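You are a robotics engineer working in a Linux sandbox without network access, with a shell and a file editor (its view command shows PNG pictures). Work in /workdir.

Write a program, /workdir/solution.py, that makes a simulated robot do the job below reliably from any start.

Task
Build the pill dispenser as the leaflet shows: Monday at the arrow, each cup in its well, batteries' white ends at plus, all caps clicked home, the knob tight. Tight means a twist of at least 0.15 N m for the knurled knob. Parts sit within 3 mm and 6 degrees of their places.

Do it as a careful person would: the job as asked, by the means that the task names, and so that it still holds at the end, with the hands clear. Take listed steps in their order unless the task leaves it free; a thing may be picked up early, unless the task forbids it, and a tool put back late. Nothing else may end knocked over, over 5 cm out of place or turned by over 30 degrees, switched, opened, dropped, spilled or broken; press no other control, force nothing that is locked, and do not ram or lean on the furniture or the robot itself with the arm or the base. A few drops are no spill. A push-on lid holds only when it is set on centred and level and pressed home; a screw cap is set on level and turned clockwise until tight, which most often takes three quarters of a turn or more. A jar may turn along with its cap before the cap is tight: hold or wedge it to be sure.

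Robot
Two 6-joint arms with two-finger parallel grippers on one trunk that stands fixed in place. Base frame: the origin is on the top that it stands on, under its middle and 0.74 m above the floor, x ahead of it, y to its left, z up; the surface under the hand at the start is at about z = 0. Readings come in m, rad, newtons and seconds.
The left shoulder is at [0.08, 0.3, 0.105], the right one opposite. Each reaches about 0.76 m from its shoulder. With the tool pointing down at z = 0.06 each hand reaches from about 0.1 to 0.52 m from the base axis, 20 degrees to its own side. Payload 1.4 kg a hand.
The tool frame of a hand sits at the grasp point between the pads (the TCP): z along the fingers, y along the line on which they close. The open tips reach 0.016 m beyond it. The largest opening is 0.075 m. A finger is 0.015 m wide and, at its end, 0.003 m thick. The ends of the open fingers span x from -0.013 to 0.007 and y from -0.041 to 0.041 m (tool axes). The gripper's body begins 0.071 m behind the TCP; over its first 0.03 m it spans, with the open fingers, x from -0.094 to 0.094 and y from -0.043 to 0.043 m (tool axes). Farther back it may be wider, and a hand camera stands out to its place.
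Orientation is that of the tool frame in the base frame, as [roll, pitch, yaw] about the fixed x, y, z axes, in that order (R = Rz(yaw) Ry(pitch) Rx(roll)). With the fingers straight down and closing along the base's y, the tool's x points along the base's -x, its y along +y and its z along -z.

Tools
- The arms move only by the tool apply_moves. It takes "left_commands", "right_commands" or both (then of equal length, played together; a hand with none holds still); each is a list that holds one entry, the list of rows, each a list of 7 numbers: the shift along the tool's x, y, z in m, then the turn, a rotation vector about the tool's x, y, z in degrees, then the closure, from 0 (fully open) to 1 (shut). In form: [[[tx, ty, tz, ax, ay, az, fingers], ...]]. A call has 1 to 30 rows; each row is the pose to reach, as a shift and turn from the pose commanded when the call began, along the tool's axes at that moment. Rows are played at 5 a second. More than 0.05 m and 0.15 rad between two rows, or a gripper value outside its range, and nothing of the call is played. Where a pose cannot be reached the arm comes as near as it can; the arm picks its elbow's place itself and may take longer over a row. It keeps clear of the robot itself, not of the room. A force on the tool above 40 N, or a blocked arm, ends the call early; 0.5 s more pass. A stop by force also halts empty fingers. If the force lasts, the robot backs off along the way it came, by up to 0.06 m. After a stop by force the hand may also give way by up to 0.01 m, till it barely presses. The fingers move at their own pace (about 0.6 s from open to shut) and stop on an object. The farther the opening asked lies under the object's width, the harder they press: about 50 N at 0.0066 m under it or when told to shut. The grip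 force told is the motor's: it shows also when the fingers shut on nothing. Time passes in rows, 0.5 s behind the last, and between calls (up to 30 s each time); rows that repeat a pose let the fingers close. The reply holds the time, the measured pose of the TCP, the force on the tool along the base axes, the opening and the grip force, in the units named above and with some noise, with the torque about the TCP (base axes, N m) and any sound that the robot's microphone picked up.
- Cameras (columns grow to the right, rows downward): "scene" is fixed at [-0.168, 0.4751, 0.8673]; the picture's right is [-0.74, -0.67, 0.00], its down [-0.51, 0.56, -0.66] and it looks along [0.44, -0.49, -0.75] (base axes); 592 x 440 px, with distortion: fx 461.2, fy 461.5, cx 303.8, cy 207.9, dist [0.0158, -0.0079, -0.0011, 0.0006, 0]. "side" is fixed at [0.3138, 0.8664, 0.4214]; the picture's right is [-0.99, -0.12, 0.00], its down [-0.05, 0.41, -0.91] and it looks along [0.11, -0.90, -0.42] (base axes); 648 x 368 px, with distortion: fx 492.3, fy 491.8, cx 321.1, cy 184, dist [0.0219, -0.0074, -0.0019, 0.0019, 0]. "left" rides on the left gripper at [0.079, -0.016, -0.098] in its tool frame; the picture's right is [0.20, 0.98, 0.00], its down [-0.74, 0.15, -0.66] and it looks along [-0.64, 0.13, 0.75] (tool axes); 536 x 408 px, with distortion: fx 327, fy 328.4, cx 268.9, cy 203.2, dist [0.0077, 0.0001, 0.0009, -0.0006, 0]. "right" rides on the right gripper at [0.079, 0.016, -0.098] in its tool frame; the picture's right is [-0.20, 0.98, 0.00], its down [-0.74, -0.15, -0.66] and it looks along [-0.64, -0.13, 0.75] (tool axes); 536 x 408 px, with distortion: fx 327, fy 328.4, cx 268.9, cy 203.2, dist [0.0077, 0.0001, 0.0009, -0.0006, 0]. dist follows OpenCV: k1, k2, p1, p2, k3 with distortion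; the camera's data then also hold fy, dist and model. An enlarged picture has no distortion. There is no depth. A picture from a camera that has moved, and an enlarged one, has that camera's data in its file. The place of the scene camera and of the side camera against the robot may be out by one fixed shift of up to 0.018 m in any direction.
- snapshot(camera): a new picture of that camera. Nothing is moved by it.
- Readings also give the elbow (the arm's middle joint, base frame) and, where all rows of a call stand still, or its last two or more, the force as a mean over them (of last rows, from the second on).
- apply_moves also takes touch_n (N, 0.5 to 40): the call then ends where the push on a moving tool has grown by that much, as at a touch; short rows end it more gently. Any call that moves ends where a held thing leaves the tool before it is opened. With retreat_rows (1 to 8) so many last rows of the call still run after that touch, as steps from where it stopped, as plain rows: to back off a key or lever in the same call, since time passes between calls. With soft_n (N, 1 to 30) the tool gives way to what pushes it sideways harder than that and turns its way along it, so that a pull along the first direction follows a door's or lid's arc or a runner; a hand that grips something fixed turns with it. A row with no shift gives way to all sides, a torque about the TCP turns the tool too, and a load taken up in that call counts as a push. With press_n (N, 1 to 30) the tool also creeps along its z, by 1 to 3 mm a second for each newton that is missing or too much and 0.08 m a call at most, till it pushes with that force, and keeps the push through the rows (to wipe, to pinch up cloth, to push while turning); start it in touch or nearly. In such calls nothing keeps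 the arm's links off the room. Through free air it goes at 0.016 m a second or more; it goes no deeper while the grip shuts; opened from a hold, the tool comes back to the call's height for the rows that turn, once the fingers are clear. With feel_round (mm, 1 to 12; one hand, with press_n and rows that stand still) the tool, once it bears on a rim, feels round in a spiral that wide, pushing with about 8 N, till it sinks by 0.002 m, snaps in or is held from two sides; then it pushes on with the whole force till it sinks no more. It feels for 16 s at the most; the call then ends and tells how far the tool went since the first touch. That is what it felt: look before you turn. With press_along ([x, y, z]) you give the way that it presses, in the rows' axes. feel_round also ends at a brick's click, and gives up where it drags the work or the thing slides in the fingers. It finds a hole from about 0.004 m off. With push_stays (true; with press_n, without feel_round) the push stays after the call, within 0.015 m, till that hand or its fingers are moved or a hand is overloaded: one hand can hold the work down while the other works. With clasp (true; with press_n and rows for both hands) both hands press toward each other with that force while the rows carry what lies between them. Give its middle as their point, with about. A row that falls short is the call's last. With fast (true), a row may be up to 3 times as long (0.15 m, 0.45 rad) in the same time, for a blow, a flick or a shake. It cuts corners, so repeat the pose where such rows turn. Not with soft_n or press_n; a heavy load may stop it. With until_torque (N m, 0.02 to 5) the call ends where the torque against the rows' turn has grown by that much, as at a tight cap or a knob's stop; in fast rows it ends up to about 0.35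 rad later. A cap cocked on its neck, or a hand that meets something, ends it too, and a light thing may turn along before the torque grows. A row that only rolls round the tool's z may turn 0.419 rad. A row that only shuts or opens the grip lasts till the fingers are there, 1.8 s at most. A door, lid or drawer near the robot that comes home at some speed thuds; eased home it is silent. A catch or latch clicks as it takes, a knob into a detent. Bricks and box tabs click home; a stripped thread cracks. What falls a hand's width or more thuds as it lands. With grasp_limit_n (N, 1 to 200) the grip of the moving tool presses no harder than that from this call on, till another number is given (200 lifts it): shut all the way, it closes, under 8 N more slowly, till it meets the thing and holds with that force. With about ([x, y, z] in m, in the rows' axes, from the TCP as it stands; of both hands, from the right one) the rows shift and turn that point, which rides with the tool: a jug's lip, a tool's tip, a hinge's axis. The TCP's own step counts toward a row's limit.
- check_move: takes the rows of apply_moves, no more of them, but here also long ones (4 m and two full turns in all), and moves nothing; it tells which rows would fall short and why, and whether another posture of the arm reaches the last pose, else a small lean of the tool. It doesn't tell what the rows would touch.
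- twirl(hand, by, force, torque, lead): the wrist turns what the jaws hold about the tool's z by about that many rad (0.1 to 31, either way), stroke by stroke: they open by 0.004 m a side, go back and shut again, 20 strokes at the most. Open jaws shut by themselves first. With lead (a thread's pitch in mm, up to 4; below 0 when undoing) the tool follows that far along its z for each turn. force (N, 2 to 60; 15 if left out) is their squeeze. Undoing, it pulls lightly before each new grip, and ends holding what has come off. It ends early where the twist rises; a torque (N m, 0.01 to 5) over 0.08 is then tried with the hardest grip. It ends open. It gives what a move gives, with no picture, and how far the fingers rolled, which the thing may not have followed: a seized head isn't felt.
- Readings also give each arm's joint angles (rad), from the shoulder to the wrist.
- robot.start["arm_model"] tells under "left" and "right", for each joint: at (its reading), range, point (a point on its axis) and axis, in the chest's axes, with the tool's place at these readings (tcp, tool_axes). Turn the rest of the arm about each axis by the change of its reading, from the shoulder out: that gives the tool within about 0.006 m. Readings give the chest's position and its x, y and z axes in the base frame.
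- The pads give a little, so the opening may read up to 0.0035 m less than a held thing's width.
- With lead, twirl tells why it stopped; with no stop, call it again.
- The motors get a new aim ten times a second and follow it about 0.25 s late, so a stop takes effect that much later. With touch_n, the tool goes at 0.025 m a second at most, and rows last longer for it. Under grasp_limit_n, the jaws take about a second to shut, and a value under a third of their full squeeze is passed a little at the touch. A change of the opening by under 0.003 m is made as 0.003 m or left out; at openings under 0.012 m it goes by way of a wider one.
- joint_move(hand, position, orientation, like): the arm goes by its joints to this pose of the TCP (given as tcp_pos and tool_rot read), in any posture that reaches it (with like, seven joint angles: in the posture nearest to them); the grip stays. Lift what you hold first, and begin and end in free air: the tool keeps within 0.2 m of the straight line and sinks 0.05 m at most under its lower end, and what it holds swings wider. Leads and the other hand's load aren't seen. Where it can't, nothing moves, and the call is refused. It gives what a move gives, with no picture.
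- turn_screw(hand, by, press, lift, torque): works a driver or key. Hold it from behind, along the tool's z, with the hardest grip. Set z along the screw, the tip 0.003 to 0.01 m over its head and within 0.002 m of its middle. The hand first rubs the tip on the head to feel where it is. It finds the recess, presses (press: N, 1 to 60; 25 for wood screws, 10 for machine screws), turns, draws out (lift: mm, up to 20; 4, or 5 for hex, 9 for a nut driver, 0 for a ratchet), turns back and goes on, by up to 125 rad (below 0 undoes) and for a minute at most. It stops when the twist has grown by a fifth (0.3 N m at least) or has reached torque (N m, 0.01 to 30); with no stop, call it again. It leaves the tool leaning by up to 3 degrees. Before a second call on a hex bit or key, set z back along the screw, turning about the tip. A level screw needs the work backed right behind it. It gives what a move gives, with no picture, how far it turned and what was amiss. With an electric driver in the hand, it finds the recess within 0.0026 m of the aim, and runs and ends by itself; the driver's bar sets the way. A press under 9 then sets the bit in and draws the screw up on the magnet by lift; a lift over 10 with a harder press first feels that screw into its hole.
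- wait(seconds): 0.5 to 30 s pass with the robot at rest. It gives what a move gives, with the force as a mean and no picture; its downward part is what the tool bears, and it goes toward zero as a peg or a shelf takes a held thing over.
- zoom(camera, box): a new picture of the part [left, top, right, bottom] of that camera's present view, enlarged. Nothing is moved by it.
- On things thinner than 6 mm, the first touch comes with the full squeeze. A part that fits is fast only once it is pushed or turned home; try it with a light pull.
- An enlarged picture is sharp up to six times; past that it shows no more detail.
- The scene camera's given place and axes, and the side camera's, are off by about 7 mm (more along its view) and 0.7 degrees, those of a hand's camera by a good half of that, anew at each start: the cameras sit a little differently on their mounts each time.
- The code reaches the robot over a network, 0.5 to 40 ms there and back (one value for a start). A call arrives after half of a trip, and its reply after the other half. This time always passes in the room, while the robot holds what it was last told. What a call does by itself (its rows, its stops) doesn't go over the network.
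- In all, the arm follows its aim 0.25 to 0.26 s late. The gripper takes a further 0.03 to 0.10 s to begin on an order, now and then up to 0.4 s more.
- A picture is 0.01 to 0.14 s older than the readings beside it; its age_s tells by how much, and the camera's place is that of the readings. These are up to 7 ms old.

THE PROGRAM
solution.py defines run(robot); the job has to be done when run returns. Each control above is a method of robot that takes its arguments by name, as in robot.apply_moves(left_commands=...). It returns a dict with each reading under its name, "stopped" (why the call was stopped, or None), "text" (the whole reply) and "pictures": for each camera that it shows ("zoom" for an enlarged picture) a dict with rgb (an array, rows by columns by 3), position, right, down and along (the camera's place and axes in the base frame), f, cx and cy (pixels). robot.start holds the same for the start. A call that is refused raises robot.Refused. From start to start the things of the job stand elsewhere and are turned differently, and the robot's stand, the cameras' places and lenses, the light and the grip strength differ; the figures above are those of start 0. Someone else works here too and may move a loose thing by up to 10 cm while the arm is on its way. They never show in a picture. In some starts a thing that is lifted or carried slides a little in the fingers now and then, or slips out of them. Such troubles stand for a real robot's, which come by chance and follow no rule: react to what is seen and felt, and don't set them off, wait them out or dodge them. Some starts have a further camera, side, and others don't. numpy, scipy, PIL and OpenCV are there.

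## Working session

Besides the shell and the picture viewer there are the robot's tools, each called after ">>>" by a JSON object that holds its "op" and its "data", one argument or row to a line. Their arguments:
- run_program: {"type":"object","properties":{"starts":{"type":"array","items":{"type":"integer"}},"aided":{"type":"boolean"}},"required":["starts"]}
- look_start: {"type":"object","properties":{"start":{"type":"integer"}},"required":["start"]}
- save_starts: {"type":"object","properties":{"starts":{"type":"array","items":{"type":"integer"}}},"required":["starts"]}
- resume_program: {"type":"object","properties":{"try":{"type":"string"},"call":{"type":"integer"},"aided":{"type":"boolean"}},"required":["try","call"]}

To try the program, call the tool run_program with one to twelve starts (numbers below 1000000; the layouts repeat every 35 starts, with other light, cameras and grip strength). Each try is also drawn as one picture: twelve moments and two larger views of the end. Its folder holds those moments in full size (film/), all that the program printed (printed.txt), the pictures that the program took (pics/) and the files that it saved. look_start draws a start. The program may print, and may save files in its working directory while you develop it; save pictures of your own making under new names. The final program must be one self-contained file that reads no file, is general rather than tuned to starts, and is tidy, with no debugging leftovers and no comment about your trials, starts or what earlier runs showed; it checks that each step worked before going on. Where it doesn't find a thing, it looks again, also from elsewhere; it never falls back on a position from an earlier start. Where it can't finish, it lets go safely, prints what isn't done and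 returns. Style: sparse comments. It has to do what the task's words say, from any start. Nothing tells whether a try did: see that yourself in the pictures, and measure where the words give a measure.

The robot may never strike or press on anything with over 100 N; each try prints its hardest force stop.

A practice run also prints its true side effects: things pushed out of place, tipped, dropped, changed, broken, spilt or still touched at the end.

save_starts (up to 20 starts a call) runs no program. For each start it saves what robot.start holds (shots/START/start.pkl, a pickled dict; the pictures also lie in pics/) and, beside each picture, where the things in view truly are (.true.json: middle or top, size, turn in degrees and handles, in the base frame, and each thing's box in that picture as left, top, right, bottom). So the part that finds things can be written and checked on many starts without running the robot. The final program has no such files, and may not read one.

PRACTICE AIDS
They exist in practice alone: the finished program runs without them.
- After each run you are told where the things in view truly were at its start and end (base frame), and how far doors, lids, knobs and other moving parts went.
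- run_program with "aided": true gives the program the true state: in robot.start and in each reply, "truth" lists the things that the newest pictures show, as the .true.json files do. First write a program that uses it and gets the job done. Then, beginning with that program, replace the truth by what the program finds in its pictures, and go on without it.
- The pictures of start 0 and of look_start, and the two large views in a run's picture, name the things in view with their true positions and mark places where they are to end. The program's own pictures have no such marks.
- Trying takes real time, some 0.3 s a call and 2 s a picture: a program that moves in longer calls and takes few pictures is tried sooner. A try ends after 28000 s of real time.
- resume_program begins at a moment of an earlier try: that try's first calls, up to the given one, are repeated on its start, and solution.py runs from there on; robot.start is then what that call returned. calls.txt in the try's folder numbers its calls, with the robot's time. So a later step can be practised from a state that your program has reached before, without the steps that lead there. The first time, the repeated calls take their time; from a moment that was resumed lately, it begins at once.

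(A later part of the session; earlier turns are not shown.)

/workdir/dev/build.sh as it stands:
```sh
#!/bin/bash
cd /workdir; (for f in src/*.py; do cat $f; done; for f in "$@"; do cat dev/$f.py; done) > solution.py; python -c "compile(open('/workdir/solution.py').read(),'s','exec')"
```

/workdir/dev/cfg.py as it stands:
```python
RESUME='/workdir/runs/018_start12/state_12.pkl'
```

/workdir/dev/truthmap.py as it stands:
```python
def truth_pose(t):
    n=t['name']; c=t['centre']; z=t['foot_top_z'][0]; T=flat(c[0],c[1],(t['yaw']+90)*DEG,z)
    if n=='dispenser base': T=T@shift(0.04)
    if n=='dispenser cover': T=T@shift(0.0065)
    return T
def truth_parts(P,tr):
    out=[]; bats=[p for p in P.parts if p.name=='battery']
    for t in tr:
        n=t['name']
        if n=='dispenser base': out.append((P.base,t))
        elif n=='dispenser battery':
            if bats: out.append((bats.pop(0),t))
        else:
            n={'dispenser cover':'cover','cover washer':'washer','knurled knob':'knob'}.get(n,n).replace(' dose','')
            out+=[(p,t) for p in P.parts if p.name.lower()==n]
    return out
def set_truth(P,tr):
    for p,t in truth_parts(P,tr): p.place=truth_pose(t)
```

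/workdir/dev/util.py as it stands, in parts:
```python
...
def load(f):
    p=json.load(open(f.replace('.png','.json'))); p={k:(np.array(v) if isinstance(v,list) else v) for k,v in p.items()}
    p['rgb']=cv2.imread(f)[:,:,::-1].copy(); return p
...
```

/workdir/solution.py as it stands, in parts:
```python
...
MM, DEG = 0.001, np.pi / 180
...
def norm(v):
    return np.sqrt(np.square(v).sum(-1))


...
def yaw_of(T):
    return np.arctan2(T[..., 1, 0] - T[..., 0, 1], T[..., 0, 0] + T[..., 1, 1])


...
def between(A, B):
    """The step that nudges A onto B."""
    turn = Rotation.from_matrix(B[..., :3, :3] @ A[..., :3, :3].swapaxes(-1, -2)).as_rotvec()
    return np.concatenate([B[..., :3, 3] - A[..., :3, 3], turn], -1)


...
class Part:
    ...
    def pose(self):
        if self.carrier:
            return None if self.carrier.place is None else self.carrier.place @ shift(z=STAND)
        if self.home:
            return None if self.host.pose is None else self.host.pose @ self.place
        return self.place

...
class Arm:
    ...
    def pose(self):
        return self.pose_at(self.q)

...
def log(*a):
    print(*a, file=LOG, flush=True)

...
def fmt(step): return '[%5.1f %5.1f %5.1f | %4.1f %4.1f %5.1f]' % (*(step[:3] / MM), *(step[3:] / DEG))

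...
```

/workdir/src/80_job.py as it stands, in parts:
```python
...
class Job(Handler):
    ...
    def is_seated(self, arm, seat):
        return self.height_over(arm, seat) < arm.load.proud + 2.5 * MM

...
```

>>> {"op": "run_program", "data": {
  "starts": [0,1,2,5,6,8,10,13,14,15,16,20],
  "aided": true
}}

```text
start 0: the program ran to its end; ended at 170 s after 54 calls; force stops 0; side effects: none; picture: runs/022_start0/film.png
truly, at the start (base frame, m): dispenser base middle [0.36, -0.08, 0.05], turned -90.0 degrees; monday dose cup middle [0.221, -0.29, 0.016], turned 18.0 degrees; tuesday dose cup middle [0.146, -0.115, 0.016], turned -148.0 degrees; wednesday dose cup middle [0.205, -0.412, 0.016], turned 9.0 degrees; thursday dose cup middle [0.369, -0.247, 0.016], turned -166.0 degrees; friday dose cup middle [0.142, -0.291, 0.016], turned -119.0 degrees; saturday dose cup middle [0.316, -0.409, 0.016], turned -12.0 degrees; sunday dose cup middle [0.199, -0.237, 0.016], turned -107.0 degrees; cup wheel middle [0.415, 0.145, 0.015], turned -50.0 degrees; dispenser cover middle [0.493, -0.46, 0.029], turned -97.0 degrees; cover washer middle [0.447, -0.222, 0.013], turned -119.0 degrees; dispenser battery middle [0.179, 0.205, 0.007], turned -22.0 degrees; dispenser battery middle [0.573, 0.308, 0.007], turned -62.0 degrees; battery hatch middle [0.255, 0.165, 0.011], turned -90.0 degrees; alarm lens middle [0.295, 0.334, 0.012], turned -140.0 degrees; window lid middle [0.149, 0.037, 0.012], turned -173.0 degrees
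truly, at the end (base frame, m): dispenser base middle [0.36, -0.08, 0.05], turned -90.0 degrees; monday dose cup middle [0.221, -0.29, 0.016], turned 18.0 degrees; tuesday dose cup middle [0.146, -0.115, 0.016], turned -148.0 degrees; wednesday dose cup middle [0.205, -0.412, 0.016], turned 9.0 degrees; thursday dose cup middle [0.369, -0.247, 0.016], turned -166.0 degrees; friday dose cup middle [0.142, -0.291, 0.016], turned -119.0 degrees; saturday dose cup middle [0.316, -0.409, 0.016], turned -12.0 degrees; sunday dose cup middle [0.199, -0.237, 0.016], turned -107.0 degrees; cup wheel middle [0.415, 0.145, 0.015], turned -50.0 degrees; dispenser cover middle [0.493, -0.46, 0.029], turned -97.0 degrees; cover washer middle [0.447, -0.222, 0.013], turned -119.0 degrees; dispenser battery middle [0.179, 0.205, 0.007], turned -22.0 degrees; dispenser battery middle [0.573, 0.308, 0.007], turned -62.0 degrees; battery hatch middle [0.255, 0.165, 0.011], turned -90.0 degrees; alarm lens middle [0.295, 0.334, 0.012], turned -140.0 degrees; window lid middle [0.149, 0.037, 0.012], turned -173.0 degrees
CRASH

start 1: the program ran to its end; ended at 268 s after 90 calls; force stops 0; side effects: none; picture: runs/022_start1/film.png
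truly, at the start (base frame, m): dispenser base middle [0.349, 0.111, 0.05], turned -86.0 degrees; monday dose cup middle [0.316, -0.125, 0.016], turned -79.0 degrees; tuesday dose cup middle [0.13, -0.012, 0.016], turned 58.0 degrees; wednesday dose cup middle [0.217, -0.091, 0.016], turned -120.0 degrees; thursday dose cup middle [0.381, -0.035, 0.016], turned -106.0 degrees; friday dose cup middle [0.162, -0.098, 0.016], turned -84.0 degrees; saturday dose cup middle [0.221, -0.219, 0.016], turned 143.0 degrees; sunday dose cup middle [0.32, -0.057, 0.016], turned 101.0 degrees; cup wheel middle [0.407, 0.377, 0.015], turned -67.0 degrees; dispenser cover middle [0.521, -0.225, 0.029], turned -28.0 degrees; cover washer middle [0.458, -0.027, 0.013], turned -95.0 degrees; dispenser battery middle [0.14, 0.088, 0.007], turned 110.0 degrees; dispenser battery middle [0.181, 0.579, 0.007], turned 55.0 degrees; battery hatch middle [0.25, 0.386, 0.011], turned -12.0 degrees; alarm lens middle [0.172, 0.306, 0.012], turned -86.0 degrees; window lid middle [0.186, 0.485, 0.012], turned -72.0 degrees
truly, at the end (base frame, m): dispenser base middle [0.349, 0.111, 0.05], turned -86.0 degrees; monday dose cup middle [0.316, -0.125, 0.016], turned -79.0 degrees; tuesday dose cup middle [0.13, -0.012, 0.016], turned 58.0 degrees; wednesday dose cup middle [0.217, -0.091, 0.016], turned -120.0 degrees; thursday dose cup middle [0.381, -0.035, 0.016], turned -106.0 degrees; friday dose cup middle [0.162, -0.098, 0.016], turned -84.0 degrees; saturday dose cup middle [0.221, -0.219, 0.016], turned 143.0 degrees; sunday dose cup middle [0.32, -0.057, 0.016], turned 101.0 degrees; cup wheel middle [0.407, 0.377, 0.015], turned -67.0 degrees; dispenser cover middle [0.521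, -0.225, 0.029], turned -28.0 degrees; cover washer middle [0.458, -0.027, 0.013], turned -95.0 degrees; dispenser battery middle [0.14, 0.088, 0.007], turned 110.0 degrees; dispenser battery middle [0.181, 0.579, 0.007], turned 55.0 degrees; battery hatch middle [0.25, 0.386, 0.011], turned -12.0 degrees; alarm lens middle [0.172, 0.306, 0.012], turned -86.0 degrees; window lid middle [0.186, 0.485, 0.012], turned -72.0 degrees
CRASH

start 2: the program ran to its end; ended at 126 s after 43 calls; force stops 0; side effects: none; picture: runs/022_start2/film.png
truly, at the start (base frame, m): dispenser base middle [0.362, 0.113, 0.05], turned -90.0 degrees; monday dose cup middle [0.362, -0.109, 0.016], turned -101.0 degrees; tuesday dose cup middle [0.191, -0.054, 0.016], turned -100.0 degrees; wednesday dose cup middle [0.232, -0.192, 0.016], turned 167.0 degrees; thursday dose cup middle [0.298, -0.089, 0.016], turned -97.0 degrees; friday dose cup middle [0.296, -0.179, 0.016], turned -127.0 degrees; saturday dose cup middle [0.24, -0.292, 0.016], turned -161.0 degrees; sunday dose cup middle [0.273, -0.015, 0.016], turned 24.0 degrees; cup wheel middle [0.405, 0.365, 0.015], turned -43.0 degrees; dispenser cover middle [0.512, -0.248, 0.029], turned 15.0 degrees; cover washer middle [0.426, -0.051, 0.013], turned -79.0 degrees; dispenser battery middle [0.125, 0.053, 0.007], turned -27.0 degrees; dispenser battery middle [0.132, -0.075, 0.007], turned 43.0 degrees; battery hatch middle [0.157, 0.159, 0.011], turned -123.0 degrees; alarm lens middle [0.09, 0.452, 0.012], turned -77.0 degrees; window lid middle [0.238, 0.314, 0.012], turned 14.0 degrees
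truly, at the end (base frame, m): dispenser base middle [0.362, 0.113, 0.05], turned -90.0 degrees; monday dose cup middle [0.362, -0.109, 0.016], turned -101.0 degrees; tuesday dose cup middle [0.191, -0.054, 0.016], turned -100.0 degrees; wednesday dose cup middle [0.232, -0.192, 0.016], turned 167.0 degrees; thursday dose cup middle [0.298, -0.089, 0.016], turned -97.0 degrees; friday dose cup middle [0.296, -0.179, 0.016], turned -127.0 degrees; saturday dose cup middle [0.24, -0.292, 0.016], turned -161.0 degrees; sunday dose cup middle [0.273, -0.015, 0.016], turned 24.0 degrees; cup wheel middle [0.405, 0.365, 0.015], turned -43.0 degrees; dispenser cover middle [0.512, -0.248, 0.029], turned 15.0 degrees; cover washer middle [0.426, -0.051, 0.013], turned -79.0 degrees; dispenser battery middle [0.125, 0.053, 0.007], turned -27.0 degrees; dispenser battery middle [0.132, -0.075, 0.007], turned 43.0 degrees; battery hatch middle [0.157, 0.159, 0.011], turned -123.0 degrees; alarm lens middle [0.09, 0.452, 0.012], turned -77.0 degrees; window lid middle [0.238, 0.314, 0.012], turned 14.0 degrees
CRASH

start 5: the program ran to its end; ended at 139 s after 46 calls; force stops 0; side effects: none; picture: runs/022_start5/film.png
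truly, at the start (base frame, m): dispenser base middle [0.339, -0.184, 0.05], turned -84.0 degrees; monday dose cup middle [0.236, -0.411, 0.016], turned -46.0 degrees; tuesday dose cup middle [0.146, -0.277, 0.016], turned -104.0 degrees; wednesday dose cup middle [0.128, -0.441, 0.016], turned -58.0 degrees; thursday dose cup middle [0.367, -0.369, 0.016], turned -87.0 degrees; friday dose cup middle [0.202, -0.355, 0.016], turned -11.0 degrees; saturday dose cup middle [0.287, -0.538, 0.016], turned -129.0 degrees; sunday dose cup middle [0.302, -0.353, 0.016], turned -91.0 degrees; cup wheel middle [0.398, 0.043, 0.015], turned 179.0 degrees; dispenser cover middle [0.466, -0.544, 0.029], turned 90.0 degrees; cover washer middle [0.434, -0.372, 0.013], turned -70.0 degrees; dispenser battery middle [0.255, 0.034, 0.007], turned 179.0 degrees; dispenser battery middle [0.089, 0.118, 0.007], turned -154.0 degrees; battery hatch middle [0.118, -0.071, 0.011], turned 162.0 degrees; alarm lens middle [0.321, 0.179, 0.012], turned -36.0 degrees; window lid middle [0.312, 0.283, 0.012], turned -122.0 degrees
truly, at the end (base frame, m): dispenser base middle [0.339, -0.184, 0.05], turned -84.0 degrees; monday dose cup middle [0.236, -0.411, 0.016], turned -46.0 degrees; tuesday dose cup middle [0.146, -0.277, 0.016], turned -104.0 degrees; wednesday dose cup middle [0.128, -0.441, 0.016], turned -58.0 degrees; thursday dose cup middle [0.367, -0.369, 0.016], turned -87.0 degrees; friday dose cup middle [0.202, -0.355, 0.016], turned -11.0 degrees; saturday dose cup middle [0.287, -0.538, 0.016], turned -129.0 degrees; sunday dose cup middle [0.302, -0.353, 0.016], turned -91.0 degrees; cup wheel middle [0.398, 0.043, 0.015], turned 179.0 degrees; dispenser cover middle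 [0.466, -0.544, 0.029], turned 90.0 degrees; cover washer middle [0.434, -0.372, 0.013], turned -70.0 degrees; dispenser battery middle [0.255, 0.034, 0.007], turned 179.0 degrees; dispenser battery middle [0.089, 0.118, 0.007], turned -154.0 degrees; battery hatch middle [0.118, -0.071, 0.011], turned 162.0 degrees; alarm lens middle [0.321, 0.179, 0.012], turned -36.0 degrees; window lid middle [0.312, 0.283, 0.012], turned -122.0 degrees
CRASH

start 6: the program ran to its end; ended at 186 s after 61 calls; force stops 0; side effects: none; picture: runs/022_start6/film.png
truly, at the start (base frame, m): dispenser base middle [0.36, -0.072, 0.05], turned -92.0 degrees; monday dose cup middle [0.338, -0.351, 0.016], turned -166.0 degrees; tuesday dose cup middle [0.221, -0.295, 0.016], turned 70.0 degrees; wednesday dose cup middle [0.231, -0.476, 0.016], turned 87.0 degrees; thursday dose cup middle [0.374, -0.247, 0.016], turned -80.0 degrees; friday dose cup middle [0.247, -0.385, 0.016], turned 27.0 degrees; saturday dose cup middle [0.354, -0.453, 0.016], turned 174.0 degrees; sunday dose cup middle [0.306, -0.255, 0.016], turned 98.0 degrees; cup wheel middle [0.372, 0.155, 0.015], turned -103.0 degrees; dispenser cover middle [0.536, -0.395, 0.029], turned 109.0 degrees; cover washer middle [0.451, -0.216, 0.013], turned -92.0 degrees; dispenser battery middle [0.228, 0.089, 0.007], turned -178.0 degrees; dispenser battery middle [0.183, -0.145, 0.007], turned 123.0 degrees; battery hatch middle [0.131, 0.016, 0.011], turned -97.0 degrees; alarm lens middle [0.143, 0.256, 0.012], turned -46.0 degrees; window lid middle [0.125, 0.163, 0.012], turned -27.0 degrees
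truly, at the end (base frame, m): dispenser base middle [0.36, -0.072, 0.05], turned -92.0 degrees; monday dose cup middle [0.338, -0.351, 0.016], turned -166.0 degrees; tuesday dose cup middle [0.221, -0.295, 0.016], turned 70.0 degrees; wednesday dose cup middle [0.231, -0.476, 0.016], turned 87.0 degrees; thursday dose cup middle [0.374, -0.247, 0.016], turned -80.0 degrees; friday dose cup middle [0.247, -0.385, 0.016], turned 27.0 degrees; saturday dose cup middle [0.354, -0.453, 0.016], turned 174.0 degrees; sunday dose cup middle [0.306, -0.255, 0.016], turned 98.0 degrees; cup wheel middle [0.372, 0.155, 0.015], turned -103.0 degrees; dispenser cover middle [0.536, -0.395, 0.029], turned 109.0 degrees; dispenser battery middle [0.228, 0.089, 0.007], turned -178.0 degrees; dispenser battery middle [0.183, -0.145, 0.007], turned 123.0 degrees; battery hatch middle [0.131, 0.016, 0.011], turned -97.0 degrees; alarm lens middle [0.143, 0.256, 0.012], turned -46.0 degrees; window lid middle [0.125, 0.163, 0.012], turned -27.0 degrees; knurled knob middle [0.41, 0.331, 0.01], turned -6.0 degrees
CRASH

start 8: the program ran to its end; ended at 137 s after 42 calls; force stops 0; side effects: none; picture: runs/022_start8/film.png
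truly, at the start (base frame, m): dispenser base middle [0.36, 0.12, 0.05], turned -90.0 degrees; monday dose cup middle [0.251, -0.086, 0.016], turned -9.0 degrees; tuesday dose cup middle [0.303, -0.072, 0.016], turned 85.0 degrees; wednesday dose cup middle [0.347, -0.226, 0.016], turned -122.0 degrees; thursday dose cup middle [0.408, -0.096, 0.016], turned 44.0 degrees; friday dose cup middle [0.144, -0.082, 0.016], turned -164.0 degrees; saturday dose cup middle [0.29, -0.166, 0.016], turned 48.0 degrees; sunday dose cup middle [0.364, -0.005, 0.016], turned -84.0 degrees; cup wheel middle [0.399, 0.342, 0.015], turned -50.0 degrees; dispenser cover middle [0.506, -0.253, 0.029], turned -23.0 degrees; cover washer middle [0.474, -0.03, 0.013], turned -85.0 degrees; dispenser battery middle [0.29, 0.527, 0.007], turned 65.0 degrees; dispenser battery middle [0.142, 0.042, 0.007], turned 173.0 degrees; battery hatch middle [0.21, 0.353, 0.011], turned -30.0 degrees; alarm lens middle [0.13, 0.483, 0.012], turned -79.0 degrees; window lid middle [0.136, 0.152, 0.012], turned 43.0 degrees
truly, at the end (base frame, m): dispenser base middle [0.322, 0.163, 0.05], turned -91.0 degrees; monday dose cup middle [0.251, -0.086, 0.016], turned -9.0 degrees; tuesday dose cup middle [0.303, -0.072, 0.016], turned 85.0 degrees; wednesday dose cup middle [0.347, -0.226, 0.016], turned -122.0 degrees; thursday dose cup middle [0.408, -0.096, 0.016], turned 44.0 degrees; friday dose cup middle [0.144, -0.082, 0.016], turned -164.0 degrees; saturday dose cup middle [0.29, -0.166, 0.016], turned 48.0 degrees; sunday dose cup middle [0.364, -0.005, 0.016], turned -84.0 degrees; cup wheel middle [0.399, 0.342, 0.015], turned -50.0 degrees; dispenser cover middle [0.506, -0.253,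 0.029], turned -23.0 degrees; cover washer middle [0.474, -0.03, 0.013], turned -85.0 degrees; dispenser battery middle [0.29, 0.527, 0.007], turned 65.0 degrees; dispenser battery middle [0.142, 0.042, 0.007], turned 173.0 degrees; battery hatch middle [0.21, 0.353, 0.011], turned -30.0 degrees; alarm lens middle [0.13, 0.483, 0.012], turned -79.0 degrees; window lid middle [0.136, 0.152, 0.012], turned 43.0 degrees
CRASH

start 10: the program ran to its end; ended at 170 s after 59 calls; force stops 0; side effects: none; picture: runs/022_start10/film.png
truly, at the start (base frame, m): dispenser base middle [0.361, 0.007, 0.05], turned -92.0 degrees; monday dose cup middle [0.327, -0.261, 0.016], turned -86.0 degrees; tuesday dose cup middle [0.19, -0.075, 0.016], turned -10.0 degrees; wednesday dose cup middle [0.257, -0.217, 0.016], turned -22.0 degrees; thursday dose cup middle [0.327, -0.147, 0.016], turned 103.0 degrees; friday dose cup middle [0.243, -0.322, 0.016], turned 10.0 degrees; saturday dose cup middle [0.336, -0.334, 0.016], turned 170.0 degrees; sunday dose cup middle [0.225, -0.147, 0.016], turned -177.0 degrees; cup wheel middle [0.415, 0.245, 0.015], turned -50.0 degrees; dispenser cover middle [0.47, -0.323, 0.029], turned 175.0 degrees; cover washer middle [0.446, -0.15, 0.013], turned -78.0 degrees; dispenser battery middle [0.196, 0.15, 0.007], turned 177.0 degrees; dispenser battery middle [0.139, 0.033, 0.007], turned 83.0 degrees; battery hatch middle [0.202, 0.461, 0.011], turned -38.0 degrees; alarm lens middle [0.244, 0.364, 0.012], turned -136.0 degrees; window lid middle [0.097, 0.177, 0.012], turned 116.0 degrees
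truly, at the end (base frame, m): dispenser base middle [0.361, 0.007, 0.05], turned -92.0 degrees; monday dose cup middle [0.327, -0.261, 0.016], turned -86.0 degrees; tuesday dose cup middle [0.19, -0.075, 0.016], turned -10.0 degrees; wednesday dose cup middle [0.257, -0.217, 0.016], turned -22.0 degrees; thursday dose cup middle [0.327, -0.147, 0.016], turned 103.0 degrees; friday dose cup middle [0.243, -0.322, 0.016], turned 10.0 degrees; saturday dose cup middle [0.336, -0.334, 0.016], turned 170.0 degrees; sunday dose cup middle [0.225, -0.147, 0.016], turned -177.0 degrees; cup wheel middle [0.415, 0.245, 0.015], turned -50.0 degrees; dispenser cover middle [0.47, -0.323, 0.029], turned 175.0 degrees; cover washer middle [0.446, -0.15, 0.013], turned -78.0 degrees; dispenser battery middle [0.139, 0.033, 0.007], turned 83.0 degrees; battery hatch middle [0.202, 0.461, 0.011], turned -38.0 degrees; alarm lens middle [0.244, 0.364, 0.012], turned -136.0 degrees; window lid middle [0.097, 0.177, 0.012], turned 116.0 degrees; knurled knob middle [0.525, 0.42, 0.01], turned 79.0 degrees
CRASH

start 13: the program ran to its end; ended at 249 s after 85 calls; force stops 0; side effects: none; picture: runs/022_start13/film.png
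truly, at the start (base frame, m): dispenser base middle [0.36, -0.08, 0.05], turned -90.0 degrees; monday dose cup middle [0.238, -0.347, 0.016], turned -80.0 degrees; tuesday dose cup middle [0.163, -0.284, 0.016], turned -6.0 degrees; wednesday dose cup middle [0.11, -0.439, 0.016], turned -73.0 degrees; thursday dose cup middle [0.383, -0.227, 0.016], turned 161.0 degrees; friday dose cup middle [0.231, -0.233, 0.016], turned -58.0 degrees; saturday dose cup middle [0.234, -0.401, 0.016], turned -67.0 degrees; sunday dose cup middle [0.328, -0.236, 0.016], turned -166.0 degrees; cup wheel middle [0.374, 0.161, 0.015], turned -81.0 degrees; dispenser cover middle [0.498, -0.461, 0.029], turned 51.0 degrees; cover washer middle [0.478, -0.239, 0.013], turned -111.0 degrees; dispenser battery middle [0.115, 0.066, 0.007], turned -54.0 degrees; dispenser battery middle [0.147, -0.085, 0.007], turned 38.0 degrees; battery hatch middle [0.171, 0.192, 0.011], turned -176.0 degrees; alarm lens middle [0.338, 0.345, 0.012], turned 177.0 degrees; window lid middle [0.14, -0.007, 0.012], turned -43.0 degrees
truly, at the end (base frame, m): dispenser base middle [0.36, -0.08, 0.05], turned -90.0 degrees; monday dose cup middle [0.238, -0.347, 0.016], turned -80.0 degrees; tuesday dose cup middle [0.163, -0.284, 0.016], turned -6.0 degrees; thursday dose cup middle [0.383, -0.227, 0.016], turned 161.0 degrees; friday dose cup middle [0.231, -0.233, 0.016], turned -58.0 degrees; saturday dose cup middle [0.234, -0.401, 0.016], turned -67.0 degrees; sunday dose cup middle [0.328, -0.236, 0.016], turned -166.0 degrees; cup wheel middle [0.374, 0.161, 0.015], turned -81.0 degrees; dispenser cover middle [0.498, -0.461, 0.029], turned 51.0 degrees; cover washer middle [0.478, -0.239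, 0.013], turned -111.0 degrees; dispenser battery middle [0.115, 0.066, 0.007], turned -54.0 degrees; dispenser battery middle [0.147, -0.085, 0.007], turned 38.0 degrees; battery hatch middle [0.171, 0.192, 0.011], turned -176.0 degrees; alarm lens middle [0.338, 0.345, 0.012], turned 177.0 degrees; window lid middle [0.14, -0.007, 0.012], turned -43.0 degrees; knurled knob middle [0.438, 0.333, 0.01], turned -80.0 degrees
CRASH

start 14: the program ran to its end; ended at 122 s after 38 calls; force stops 0; side effects: none; picture: runs/022_start14/film.png
truly, at the start (base frame, m): dispenser base middle [0.36, -0.18, 0.05], turned -90.0 degrees; monday dose cup middle [0.314, -0.46, 0.016], turned -17.0 degrees; tuesday dose cup middle [0.245, -0.336, 0.016], turned 161.0 degrees; wednesday dose cup middle [0.222, -0.478, 0.016], turned 129.0 degrees; thursday dose cup middle [0.372, -0.34, 0.016], turned -110.0 degrees; friday dose cup middle [0.164, -0.282, 0.016], turned -28.0 degrees; saturday dose cup middle [0.287, -0.583, 0.016], turned 146.0 degrees; sunday dose cup middle [0.303, -0.324, 0.016], turned 39.0 degrees; cup wheel middle [0.396, 0.047, 0.015], turned -63.0 degrees; dispenser cover middle [0.518, -0.551, 0.029], turned -159.0 degrees; cover washer middle [0.466, -0.362, 0.013], turned -70.0 degrees; dispenser battery middle [0.137, -0.064, 0.007], turned -31.0 degrees; dispenser battery middle [0.379, 0.233, 0.007], turned -106.0 degrees; battery hatch middle [0.113, 0.017, 0.011], turned -91.0 degrees; alarm lens middle [0.114, 0.161, 0.012], turned 91.0 degrees; window lid middle [0.211, 0.135, 0.012], turned 21.0 degrees
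truly, at the end (base frame, m): dispenser base middle [0.36, -0.18, 0.05], turned -90.0 degrees; monday dose cup middle [0.314, -0.46, 0.016], turned -17.0 degrees; tuesday dose cup middle [0.245, -0.336, 0.016], turned 161.0 degrees; wednesday dose cup middle [0.222, -0.478, 0.016], turned 129.0 degrees; thursday dose cup middle [0.372, -0.34, 0.016], turned -110.0 degrees; friday dose cup middle [0.164, -0.282, 0.016], turned -28.0 degrees; saturday dose cup middle [0.287, -0.583, 0.016], turned 146.0 degrees; sunday dose cup middle [0.303, -0.324, 0.016], turned 39.0 degrees; cup wheel middle [0.396, 0.047, 0.015], turned -63.0 degrees; dispenser cover middle [0.518, -0.551, 0.029], turned -159.0 degrees; cover washer middle [0.466, -0.362, 0.013], turned -70.0 degrees; dispenser battery middle [0.137, -0.064, 0.007], turned -31.0 degrees; dispenser battery middle [0.379, 0.233, 0.007], turned -106.0 degrees; battery hatch middle [0.113, 0.017, 0.011], turned -91.0 degrees; alarm lens middle [0.114, 0.161, 0.012], turned 91.0 degrees; window lid middle [0.211, 0.135, 0.012], turned 21.0 degrees
CRASH

start 15: the program ran to its end; ended at 315 s after 96 calls; force stops 0; side effects: none; picture: runs/022_start15/film.png
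truly, at the start (base frame, m): dispenser base middle [0.322, -0.332, 0.05], turned -92.0 degrees; monday dose cup middle [0.25, -0.63, 0.016], turned 125.0 degrees; tuesday dose cup middle [0.202, -0.517, 0.016], turned 114.0 degrees; wednesday dose cup middle [0.194, -0.728, 0.016], turned 85.0 degrees; thursday dose cup middle [0.333, -0.539, 0.016], turned -131.0 degrees; friday dose cup middle [0.025, -0.467, 0.016], turned -5.0 degrees; saturday dose cup middle [0.313, -0.747, 0.016], turned 78.0 degrees; sunday dose cup middle [0.282, -0.461, 0.016], turned -7.0 degrees; cup wheel middle [0.339, -0.095, 0.015], turned 177.0 degrees; dispenser cover middle [0.493, -0.709, 0.029], turned 4.0 degrees; cover washer middle [0.424, -0.488, 0.013], turned -92.0 degrees; dispenser battery middle [0.138, -0.411, 0.007], turned 26.0 degrees; dispenser battery middle [0.142, 0.041, 0.007], turned -124.0 degrees; battery hatch middle [0.172, -0.055, 0.011], turned 170.0 degrees; alarm lens middle [0.324, 0.076, 0.012], turned 101.0 degrees; window lid middle [0.132, -0.137, 0.012], turned -6.0 degrees
truly, at the end (base frame, m): dispenser base middle [0.322, -0.332, 0.05], turned -92.0 degrees; monday dose cup middle [0.25, -0.63, 0.016], turned 125.0 degrees; tuesday dose cup middle [0.202, -0.517, 0.016], turned 114.0 degrees; wednesday dose cup middle [0.194, -0.728, 0.016], turned 85.0 degrees; thursday dose cup middle [0.333, -0.539, 0.016], turned -131.0 degrees; friday dose cup middle [0.025, -0.467, 0.016], turned -5.0 degrees; saturday dose cup middle [0.313, -0.747, 0.016], turned 78.0 degrees; sunday dose cup middle [0.282, -0.461, 0.016], turned -7.0 degrees; cup wheel middle [0.339, -0.095, 0.015], turned 177.0 degrees; dispenser cover middle [0.493,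 -0.709, 0.029], turned 4.0 degrees; cover washer middle [0.424, -0.488, 0.013], turned -92.0 degrees; dispenser battery middle [0.138, -0.411, 0.007], turned 26.0 degrees; dispenser battery middle [0.142, 0.041, 0.007], turned -124.0 degrees; battery hatch middle [0.172, -0.055, 0.011], turned 170.0 degrees; alarm lens middle [0.324, 0.076, 0.012], turned 101.0 degrees; window lid middle [0.132, -0.137, 0.012], turned -6.0 degrees
CRASH

start 16: the program ran to its end; ended at 137 s after 47 calls; force stops 0; side effects: none; picture: runs/022_start16/film.png
truly, at the start (base frame, m): dispenser base middle [0.367, 0.035, 0.05], turned -94.0 degrees; monday dose cup middle [0.309, -0.231, 0.016], turned -89.0 degrees; tuesday dose cup middle [0.1, -0.085, 0.016], turned -16.0 degrees; wednesday dose cup middle [0.217, -0.356, 0.016], turned -95.0 degrees; thursday dose cup middle [0.397, -0.102, 0.016], turned -124.0 degrees; friday dose cup middle [0.228, -0.217, 0.016], turned 164.0 degrees; saturday dose cup middle [0.209, -0.306, 0.016], turned -73.0 degrees; sunday dose cup middle [0.182, 0.008, 0.016], turned -39.0 degrees; cup wheel middle [0.365, 0.259, 0.015], turned -174.0 degrees; dispenser cover middle [0.519, -0.335, 0.029], turned 136.0 degrees; cover washer middle [0.46, -0.107, 0.013], turned -82.0 degrees; dispenser battery middle [0.122, 0.054, 0.007], turned -101.0 degrees; dispenser battery middle [0.452, 0.472, 0.007], turned 10.0 degrees; battery hatch middle [0.178, 0.419, 0.011], turned -102.0 degrees; alarm lens middle [0.172, -0.052, 0.012], turned -59.0 degrees; window lid middle [0.309, 0.402, 0.012], turned 133.0 degrees
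truly, at the end (base frame, m): dispenser base middle [0.367, 0.035, 0.05], turned -94.0 degrees; monday dose cup middle [0.309, -0.231, 0.016], turned -89.0 degrees; tuesday dose cup middle [0.1, -0.085, 0.016], turned -16.0 degrees; wednesday dose cup middle [0.217, -0.356, 0.016], turned -95.0 degrees; thursday dose cup middle [0.397, -0.102, 0.016], turned -124.0 degrees; friday dose cup middle [0.228, -0.217, 0.016], turned 164.0 degrees; saturday dose cup middle [0.209, -0.306, 0.016], turned -73.0 degrees; sunday dose cup middle [0.182, 0.008, 0.016], turned -39.0 degrees; cup wheel middle [0.365, 0.259, 0.015], turned -174.0 degrees; dispenser cover middle [0.519, -0.335, 0.029], turned 136.0 degrees; cover washer middle [0.46, -0.107, 0.013], turned -82.0 degrees; dispenser battery middle [0.122, 0.054, 0.007], turned -101.0 degrees; dispenser battery middle [0.452, 0.472, 0.007], turned 10.0 degrees; battery hatch middle [0.178, 0.419, 0.011], turned -102.0 degrees; alarm lens middle [0.172, -0.052, 0.012], turned -59.0 degrees; window lid middle [0.309, 0.402, 0.012], turned 133.0 degrees
CRASH

start 20: the program ran to its end; ended at 282 s after 92 calls; force stops 0; side effects: none; picture: runs/022_start20/film.png
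truly, at the start (base frame, m): dispenser base middle [0.371, -0.019, 0.05], turned -92.0 degrees; monday dose cup middle [0.376, -0.247, 0.016], turned -122.0 degrees; tuesday dose cup middle [0.191, -0.252, 0.016], turned -81.0 degrees; wednesday dose cup middle [0.246, -0.462, 0.016], turned -161.0 degrees; thursday dose cup middle [0.284, -0.181, 0.016], turned -28.0 degrees; friday dose cup middle [0.101, -0.14, 0.016], turned -156.0 degrees; saturday dose cup middle [0.295, -0.314, 0.016], turned -47.0 degrees; sunday dose cup middle [0.179, -0.058, 0.016], turned -84.0 degrees; cup wheel middle [0.413, 0.201, 0.015], turned 80.0 degrees; dispenser cover middle [0.561, -0.372, 0.029], turned -36.0 degrees; cover washer middle [0.487, -0.15, 0.013], turned -89.0 degrees; dispenser battery middle [0.276, 0.161, 0.007], turned 122.0 degrees; dispenser battery middle [0.18, -0.121, 0.007], turned 93.0 degrees; battery hatch middle [0.284, 0.378, 0.011], turned 55.0 degrees; alarm lens middle [0.205, 0.214, 0.012], turned -26.0 degrees; window lid middle [0.448, 0.353, 0.012], turned 16.0 degrees
truly, at the end (base frame, m): dispenser base middle [0.371, -0.019, 0.05], turned -92.0 degrees; monday dose cup middle [0.376, -0.247, 0.016], turned -122.0 degrees; tuesday dose cup middle [0.191, -0.252, 0.016], turned -81.0 degrees; wednesday dose cup middle [0.246, -0.462, 0.016], turned -161.0 degrees; thursday dose cup middle [0.284, -0.181, 0.016], turned -28.0 degrees; friday dose cup middle [0.101, -0.14, 0.016], turned -156.0 degrees; saturday dose cup middle [0.295, -0.314, 0.016], turned -47.0 degrees; sunday dose cup middle [0.179, -0.058, 0.016], turned -84.0 degrees; cup wheel middle [0.413, 0.201, 0.015], turned 80.0 degrees; dispenser cover middle [0.561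, -0.372, 0.029], turned -36.0 degrees; cover washer middle [0.487, -0.15, 0.013], turned -89.0 degrees; dispenser battery middle [0.276, 0.161, 0.007], turned 122.0 degrees; dispenser battery middle [0.18, -0.121, 0.007], turned 93.0 degrees; battery hatch middle [0.284, 0.378, 0.011], turned 55.0 degrees; alarm lens middle [0.205, 0.214, 0.012], turned -26.0 degrees; window lid middle [0.448, 0.353, 0.012], turned 16.0 degrees
CRASH
```

```bash
cd /workdir; tail -12 runs/022_start0/log.txt | cut -c1-200; for d in runs/022_*; do echo $d $(tail -2 $d/log.txt | head -1 | cut -c1-100) $(grep -c None $d/log.txt) $(grep "^bench" $d/log.txt); done
```

```text
Traceback (most recent call last):
  File "solution.py", line 1841, in run
    else: job.survey(); report(job); dump(job, 'survey')
                        ^^^^^^
NameError: name 'report' is not defined. Did you mean: 'record'?

runs/022_start0 NameError: name 'report' is not defined. Did you mean: 'record'? 0
runs/022_start1 NameError: name 'report' is not defined. Did you mean: 'record'? 0
runs/022_start10 NameError: name 'report' is not defined. Did you mean: 'record'? 0
runs/022_start13 NameError: name 'report' is not defined. Did you mean: 'record'? 0
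runs/022_start14 NameError: name 'report' is not defined. Did you mean: 'record'? 0
runs/022_start15 NameError: name 'report' is not defined. Did you mean: 'record'? 0
runs/022_start16 NameError: name 'report' is not defined. Did you mean: 'record'? 0
runs/022_start2 NameError: name 'report' is not defined. Did you mean: 'record'? 0
runs/022_start20 NameError: name 'report' is not defined. Did you mean: 'record'? 0
runs/022_start5 NameError: name 'report' is not defined. Did you mean: 'record'? 0
runs/022_start6 NameError: name 'report' is not defined. Did you mean: 'record'? 0
runs/022_start8 NameError: name 'report' is not defined. Did you mean: 'record'? 0
```

```bash
cd /workdir; cat >> dev/x9.py <<'E'

def report(job):
    log('bench', job.bench[:2, 3] / MM, yaw_of(job.bench) / DEG, 'views', len(job.album), 'misfit', job.misfit.max(), len(job.marks))
    tr = truth_parts(job, job.robot.start.get('truth', []))
    for p in [job.base] + job.parts:
        c = [truth_pose(t) for q, t in tr if q.name == p.name]
        log('  ', p.name, None if p.pose is None else fmt(min((between(T, p.pose) for T in c), key=lambda d: norm(d[:3]))) if c else p.pose[:2, 3])
E
cat > dev/names.py <<'E'
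import symtable, builtins, sys
src=open('/workdir/solution.py').read(); top=symtable.symtable(src,'s','exec')
known={s.get_name() for s in top.get_symbols() if s.is_assigned() or s.is_imported() or s.is_namespace()}|set(dir(builtins))|{'truth_pose','truth_parts','set_truth'}
def walk(t):
    for s in t.get_symbols():
        if s.is_global() and s.is_referenced() and s.get_name() not in known: print('UNDEFINED',s.get_name(),'in',t.get_name())
    for c in t.get_children(): walk(c)
walk(top)
E
echo 'python /workdir/dev/names.py' >> dev/build.sh
echo "RESUME='/workdir/runs/018_start19/state_survey.pkl'; WHICH=[0,4,5,12]" > dev/cfg.py; dev/build.sh hooks trace x9 cfg
```

```text
(no output)
```

>>> {"op": "resume_program", "data": {
  "try": "018_start19",
  "call": 49,
  "aided": true
}}

```text
start 19: the program ran to its end; ended at 305 s after 194 calls; force stops 0; side effects: none; picture: runs/023_start19/film.png
truly, at the start (base frame, m): dispenser base middle [0.36, 0.12, 0.05], turned -90.0 degrees; monday dose cup middle [0.278, -0.134, 0.016], turned -79.0 degrees; tuesday dose cup middle [0.067, 0.07, 0.016], turned -122.0 degrees; wednesday dose cup middle [0.096, -0.111, 0.016], turned -102.0 degrees; thursday dose cup middle [0.38, -0.071, 0.016], turned -130.0 degrees; friday dose cup middle [0.155, -0.113, 0.016], turned 38.0 degrees; saturday dose cup middle [0.181, -0.195, 0.016], turned -146.0 degrees; sunday dose cup middle [0.307, -0.066, 0.016], turned 115.0 degrees; cup wheel middle [0.395, 0.371, 0.015], turned -61.0 degrees; dispenser cover middle [0.551, -0.246, 0.029], turned 144.0 degrees; dispenser battery middle [0.24, -0.021, 0.007], turned -124.0 degrees; dispenser battery middle [0.14, 0.112, 0.007], turned 134.0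 degrees; battery hatch middle [0.184, 0.475, 0.011], turned -78.0 degrees; alarm lens middle [0.248, 0.302, 0.012], turned 108.0 degrees; window lid middle [0.328, 0.594, 0.012], turned 32.0 degrees; knurled knob middle [0.398, 0.556, 0.01], turned 15.0 degrees
truly, at the end (base frame, m): dispenser base middle [0.36, 0.12, 0.05], turned -90.0 degrees; monday dose cup middle [0.278, -0.134, 0.016], turned -79.0 degrees; tuesday dose cup middle [0.067, 0.07, 0.016], turned -122.0 degrees; wednesday dose cup middle [0.413, 0.066, 0.05], turned 8.0 degrees; thursday dose cup middle [0.38, -0.071, 0.016], turned -130.0 degrees; friday dose cup middle [0.155, -0.113, 0.016], turned 38.0 degrees; saturday dose cup middle [0.181, -0.195, 0.016], turned -146.0 degrees; sunday dose cup middle [0.307, -0.066, 0.016], turned 115.0 degrees; cup wheel middle [0.4, 0.12, 0.045], turned -90.0 degrees; dispenser cover middle [0.394, 0.12, 0.057], turned -89.0 degrees; cover washer middle [0.472, -0.063, 0.013], turned -71.0 degrees; dispenser battery middle [0.278, 0.155, 0.037], turned -90.0 degrees; dispenser battery middle [0.14, 0.112, 0.007], turned 134.0 degrees; battery hatch middle [0.184, 0.475, 0.011], turned -78.0 degrees; alarm lens middle [0.248, 0.302, 0.012], turned 108.0 degrees; window lid middle [0.328, 0.594, 0.012], turned 32.0 degrees
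```

```bash
cd /workdir; cut -c1-170 runs/023_start19/log.txt | grep -v "lower True"
```

```text
## battery left tilt 6 final True call 49 t 122 real 134 cpu 1
  52 refit battery 0.88 n 118 [ -4.0   0.2   4.5 | -0.0  0.0  -0.9]
  58 refit battery 0.65 n 287 [  0.6   0.1   0.4 |  0.1 -0.0   0.1]
  67 refit battery 0.78 n 70 [ -0.2  -0.2  -0.7 | -0.0  0.0  -0.1]
  took: gap 13.2 grip vs plan [ -0.3  -0.1  -1.5 | -0.2 -0.2   0.2]
  71 grip 0.77 n 39 [ -0.0  -0.1   0.1 | -0.0 -0.0  -0.1] gap 13.2
  71 grip loose 0.77 n 40 [ -0.9   0.0   1.0 |  0.0 -1.7   0.1] gap 13.2
  71 refit base 0.85 n 832 [ -0.6   0.3  -0.8 | -0.1  0.2   0.0]
    seen rel [  1.4  -3.5  84.5 |  0.6 -0.5  -0.3] TRUE [  1.5  -5.0  82.9 |  0.0  0.0  -1.0]
  79 grip 0.64 n 48 [  0.2  -0.1   0.0 | -0.0 -0.2  -0.1] gap 13.2
  79 grip loose 0.68 n 49 [ -0.0  -0.1  -0.2 | -0.0 -1.7   0.0] gap 13.2
  79 refit base 0.84 n 648 [ -0.7  -2.5  -0.9 |  0.1  0.3  -0.3]
    seen rel [ -1.0   2.4  14.7 | -0.1  0.0   0.3] TRUE [ -0.5   1.0  11.9 |  0.0  0.0   0.0]
  85 lower False to -1.1 [ -0.0   0.3   7.9 |  0.3 -0.2   0.1] [1.1 0.2 3.4]
  90 grip 0.66 n 48 [  0.1  -0.1  -0.0 | -0.0 -0.1  -0.0] gap 13.0
  90 grip loose 0.72 n 48 [ -0.0  -0.1  -0.5 |  0.0 -1.5   0.0] gap 13.0
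  90 refit base 0.85 n 663 [  0.2  -0.8   0.3 | -0.0  0.1   0.1]
    seen rel [ -0.8   0.2  14.6 |  0.4  0.3  -0.2] TRUE [ -0.5  -2.0  12.9 |  0.0  0.0   0.0]
  98 lower False to -1.1 [ -0.1   1.4   7.3 |  0.1  0.1   0.0] [ 1.4 -0.2  4.8]
  100 grip 0.79 n 34 [ -0.2   0.0  -0.2 | -0.0 -0.1  -0.2] gap 13.0
  100 grip loose 0.83 n 33 [ -0.2  -0.0  -0.2 |  0.0 -1.3   0.0] gap 13.0
  100 refit base 0.84 n 660 [  0.0   1.0  -0.5 | -0.1  0.2   0.3]
    seen rel [ -0.4   1.2   7.0 |  0.2 -0.1   0.0] TRUE [ -0.5  -1.0   4.9 |  0.0  0.0   0.0]
   [101 apply_moves] heard: snap
  push 12 [  0.2  -0.5  -5.0 | -0.0  0.0  -0.1]
  106 refit battery 0.73 n 99 [ -0.7   0.6   0.1 | -0.0  0.0  -0.4]
  done TRUE [ -0.5  -1.0  -0.1 |  0.0  0.0   0.0]
== state 0 call 106 t 172
## cup wheel left tilt 20 final True call 106 t 172 real 228 cpu 4
  108 refit cup wheel 0.79 n 589 [  0.4   2.5  -1.9 |  0.1  0.6  -0.0]
  113 refit cup wheel 0.66 n 1356 [  0.7  -1.1  -0.3 |  0.2  0.7  -0.0]
  121 refit cup wheel 0.77 n 743 [ -0.1   0.3   0.2 |  0.2  0.6  -0.0]
  took: gap 29.0 grip vs plan [ -0.1   0.4   0.4 | -0.4  0.4   0.5]
  124 grip 0.79 n 566 [  0.0  -0.1   0.0 | -0.0  0.1  -0.1] gap 28.8
  124 grip loose 0.79 n 566 [  0.0  -0.1   0.0 | -0.0  0.1  -0.1] gap 28.8
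  124 refit base 0.00 n 0 [  0.0   0.0   0.0 |  0.0  0.0   0.0]
    seen rel [ -3.7   0.8  82.3 | -0.1  0.6  -0.3] TRUE [ -6.0  -2.0  82.6 |  0.0  0.0   0.0]
  130 grip 0.78 n 560 [ -0.1  -0.0   0.0 | -0.0 -0.0  -0.0] gap 28.8
  130 grip loose 0.78 n 560 [ -0.1  -0.0   0.0 | -0.0 -0.1  -0.0] gap 28.8
  130 refit base 0.78 n 41 [  0.2   2.0   0.2 |  0.2 -0.0   0.2]
    seen rel [ -0.1  -2.7  20.5 | -0.1  0.2  -0.3] TRUE [ -2.0  -3.0  20.6 |  0.0  0.0   0.0]
  140 lower False to -5.7 [  0.8  -0.0   0.4 |  0.1 -0.4  -0.1] [-0.7 -0.1  1.6]
  141 grip 0.77 n 527 [ -0.0  -0.0   0.0 |  0.0  0.0  -0.0] gap 28.8
  141 grip loose 0.77 n 527 [ -0.0  -0.0   0.1 |  0.0  0.0  -0.0] gap 28.8
  141 refit base 0.80 n 93 [  0.4  -0.2   0.3 |  0.2 -0.1  -0.7]
    seen rel [  0.7  -0.0  -0.4 |  0.1 -0.2   0.5] TRUE [ -1.0  -1.0  -0.4 |  0.0  0.0   0.0]
  145 refit cup wheel 0.77 n 458 [  0.5   0.5  -1.1 | -0.2  0.2   0.5]
  done TRUE [  0.0  -1.0   0.6 |  0.0  0.0   0.0]
== state 4 call 145 t 206
## Wednesday cup left tilt 12 final True call 145 t 206 real 290 cpu 6
  147 refit Wednesday cup 0.58 n 167 [ -3.0   0.8   7.3 | -0.1  0.1  -0.0]
  152 refit Wednesday cup 0.40 n 390 [  0.4  -0.5  -0.8 | -0.2  0.2  -0.0]
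  160 refit Wednesday cup 0.48 n 143 [  0.3   0.2   0.5 | -0.3  0.2  -0.0]
  took: gap 29.0 grip vs plan [  0.0   0.0   0.0 | -0.1 -0.5   0.0]
  164 grip 0.53 n 83 [  0.1   0.1   0.2 | -0.0  0.3   0.0] gap 29.0
  164 grip loose 0.54 n 81 [ -0.1   0.1   0.7 | -0.0  0.5   0.0] gap 29.0
  164 refit cup wheel 0.76 n 587 [  1.9   1.0   0.4 | -0.2  0.4   0.6]
    seen rel [  0.7   5.6  71.1 | -0.0 -0.4  -0.9] TRUE [ -4.5  -1.3  69.8 |  0.0  0.0  97.0]
  171 grip 0.46 n 110 [ -0.1  -0.0   0.0 | -0.0  0.0   0.0] gap 29.0
  171 grip loose 0.47 n 110 [ -0.2   0.0   0.2 | -0.0 -0.1   0.0] gap 29.0
  171 refit cup wheel 0.72 n 638 [ -0.3  -0.7  -0.2 | -0.3  0.5   0.0]
    seen rel [  0.8   0.6  11.8 |  0.0 -0.4  -0.1] TRUE [  0.5   0.7  10.8 |  0.0  0.0  98.0]
  181 lower False to -4.5 [ -0.6  -0.5  -0.1 | -0.0 -0.1  -0.1] [-0.1 -0.1  4.6]
  183 grip 0.65 n 65 [  0.0   0.0   0.0 | -0.0  0.0   0.0] gap 29.0
  183 grip loose 0.65 n 65 [  0.0   0.0   0.0 | -0.0  0.1   0.0] gap 29.0
  183 refit cup wheel 0.67 n 651 [ -0.6  -0.8  -0.2 |  0.8  0.6  -0.0]
    seen rel [  0.7   0.2   0.3 |  0.4  1.0  -0.1] TRUE [  0.5   0.7   0.8 |  0.0  0.0  98.0]
  187 refit Wednesday cup 0.77 n 128 [  1.1   1.3   0.4 | -0.0 -0.0   0.0]
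  done TRUE [  0.5   0.7  -0.2 |  0.0  0.0  98.0]
== state 5 call 187 t 243
  190 refit cover 0.60 n 482 [ -0.0   0.0  -0.0 | -0.0  0.0  -0.0]
## cover right tilt 36 final True call 190 t 250 real 369 cpu 9
  192 refit cover 0.53 n 479 [ -0.2  -3.2  -2.1 | -0.5  0.5   0.1]
  197 refit cover 0.48 n 1082 [  0.2   1.3   0.3 | -0.6  0.7  -0.1]
  204 refit cover 0.52 n 600 [ -0.2   0.1  -0.4 | -0.5  0.7   0.2]
  took: gap 26.7 grip vs plan [  0.7  -0.2   1.0 |  0.5 -0.2  -0.8]
  207 grip 0.47 n 476 [ -0.2   0.0   0.3 |  0.0 -0.2   0.0] gap 26.7
  207 grip loose 0.47 n 477 [ -0.2   0.1   0.4 |  0.0 -0.2   0.1] gap 26.7
  207 refit base 0.58 n 184 [ -1.8  -0.1   0.7 |  0.1 -0.0   0.2]
    seen rel [ -0.0  -6.1  80.6 | -1.3  0.5  -0.8] TRUE [ -0.5  -6.1  78.0 |  0.0  0.0  -1.0]
  213 grip 0.43 n 478 [  0.1  -0.0  -0.1 | -0.0  0.0  -0.0] gap 26.7
  213 grip loose 0.43 n 478 [  0.1  -0.0  -0.1 | -0.0  0.0  -0.0] gap 26.7
  213 refit base 0.58 n 384 [  0.3   1.1  -0.1 |  0.1 -0.0   0.2]
    seen rel [ -2.1  -2.9  30.2 | -0.5  0.4  -0.3] TRUE [ -1.5  -2.0  29.0 |  0.0  0.0   0.0]
  232 lower False to -6.5 [ -0.0  -0.1  -1.7 |  0.2 -0.1  -0.2] [0.5 0.  2.9]
  236 grip 0.38 n 304 [  0.1   0.3  -0.1 | -0.8  0.0  -0.5] gap 26.5
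  236 grip loose 0.38 n 305 [  0.1   0.3  -0.2 | -0.8  0.0  -0.6] gap 26.5
  236 refit base 0.37 n 482 [  0.2  -1.8  -2.3 | -0.2  0.2  -0.0]
    seen rel [  0.5  -0.2  -0.5 |  0.1 -0.1  -0.1] TRUE [  0.5   0.1   0.0 |  0.0  0.0   1.0]
  240 refit cover 0.51 n 256 [ -0.4   0.5   0.5 |  0.1  0.1   1.0]
  done TRUE [  0.5   0.1   0.0 |  0.0  0.0   1.0]
== state 12 call 240 t 301
```

```bash
cd /workdir; python - <<'E'
s=open('src/80_job.py').read()
s=s.replace("< arm.load.proud + 2.5 * MM","< arm.load.proud + (3.5 if arm.load.snaps else 2.5) * MM")
open('src/80_job.py','w').write(s)
E
dev/build.sh hooks trace x9; rm -rf runs/00[3-6]* runs/01[0-6]*
```

```text
(no output)
```

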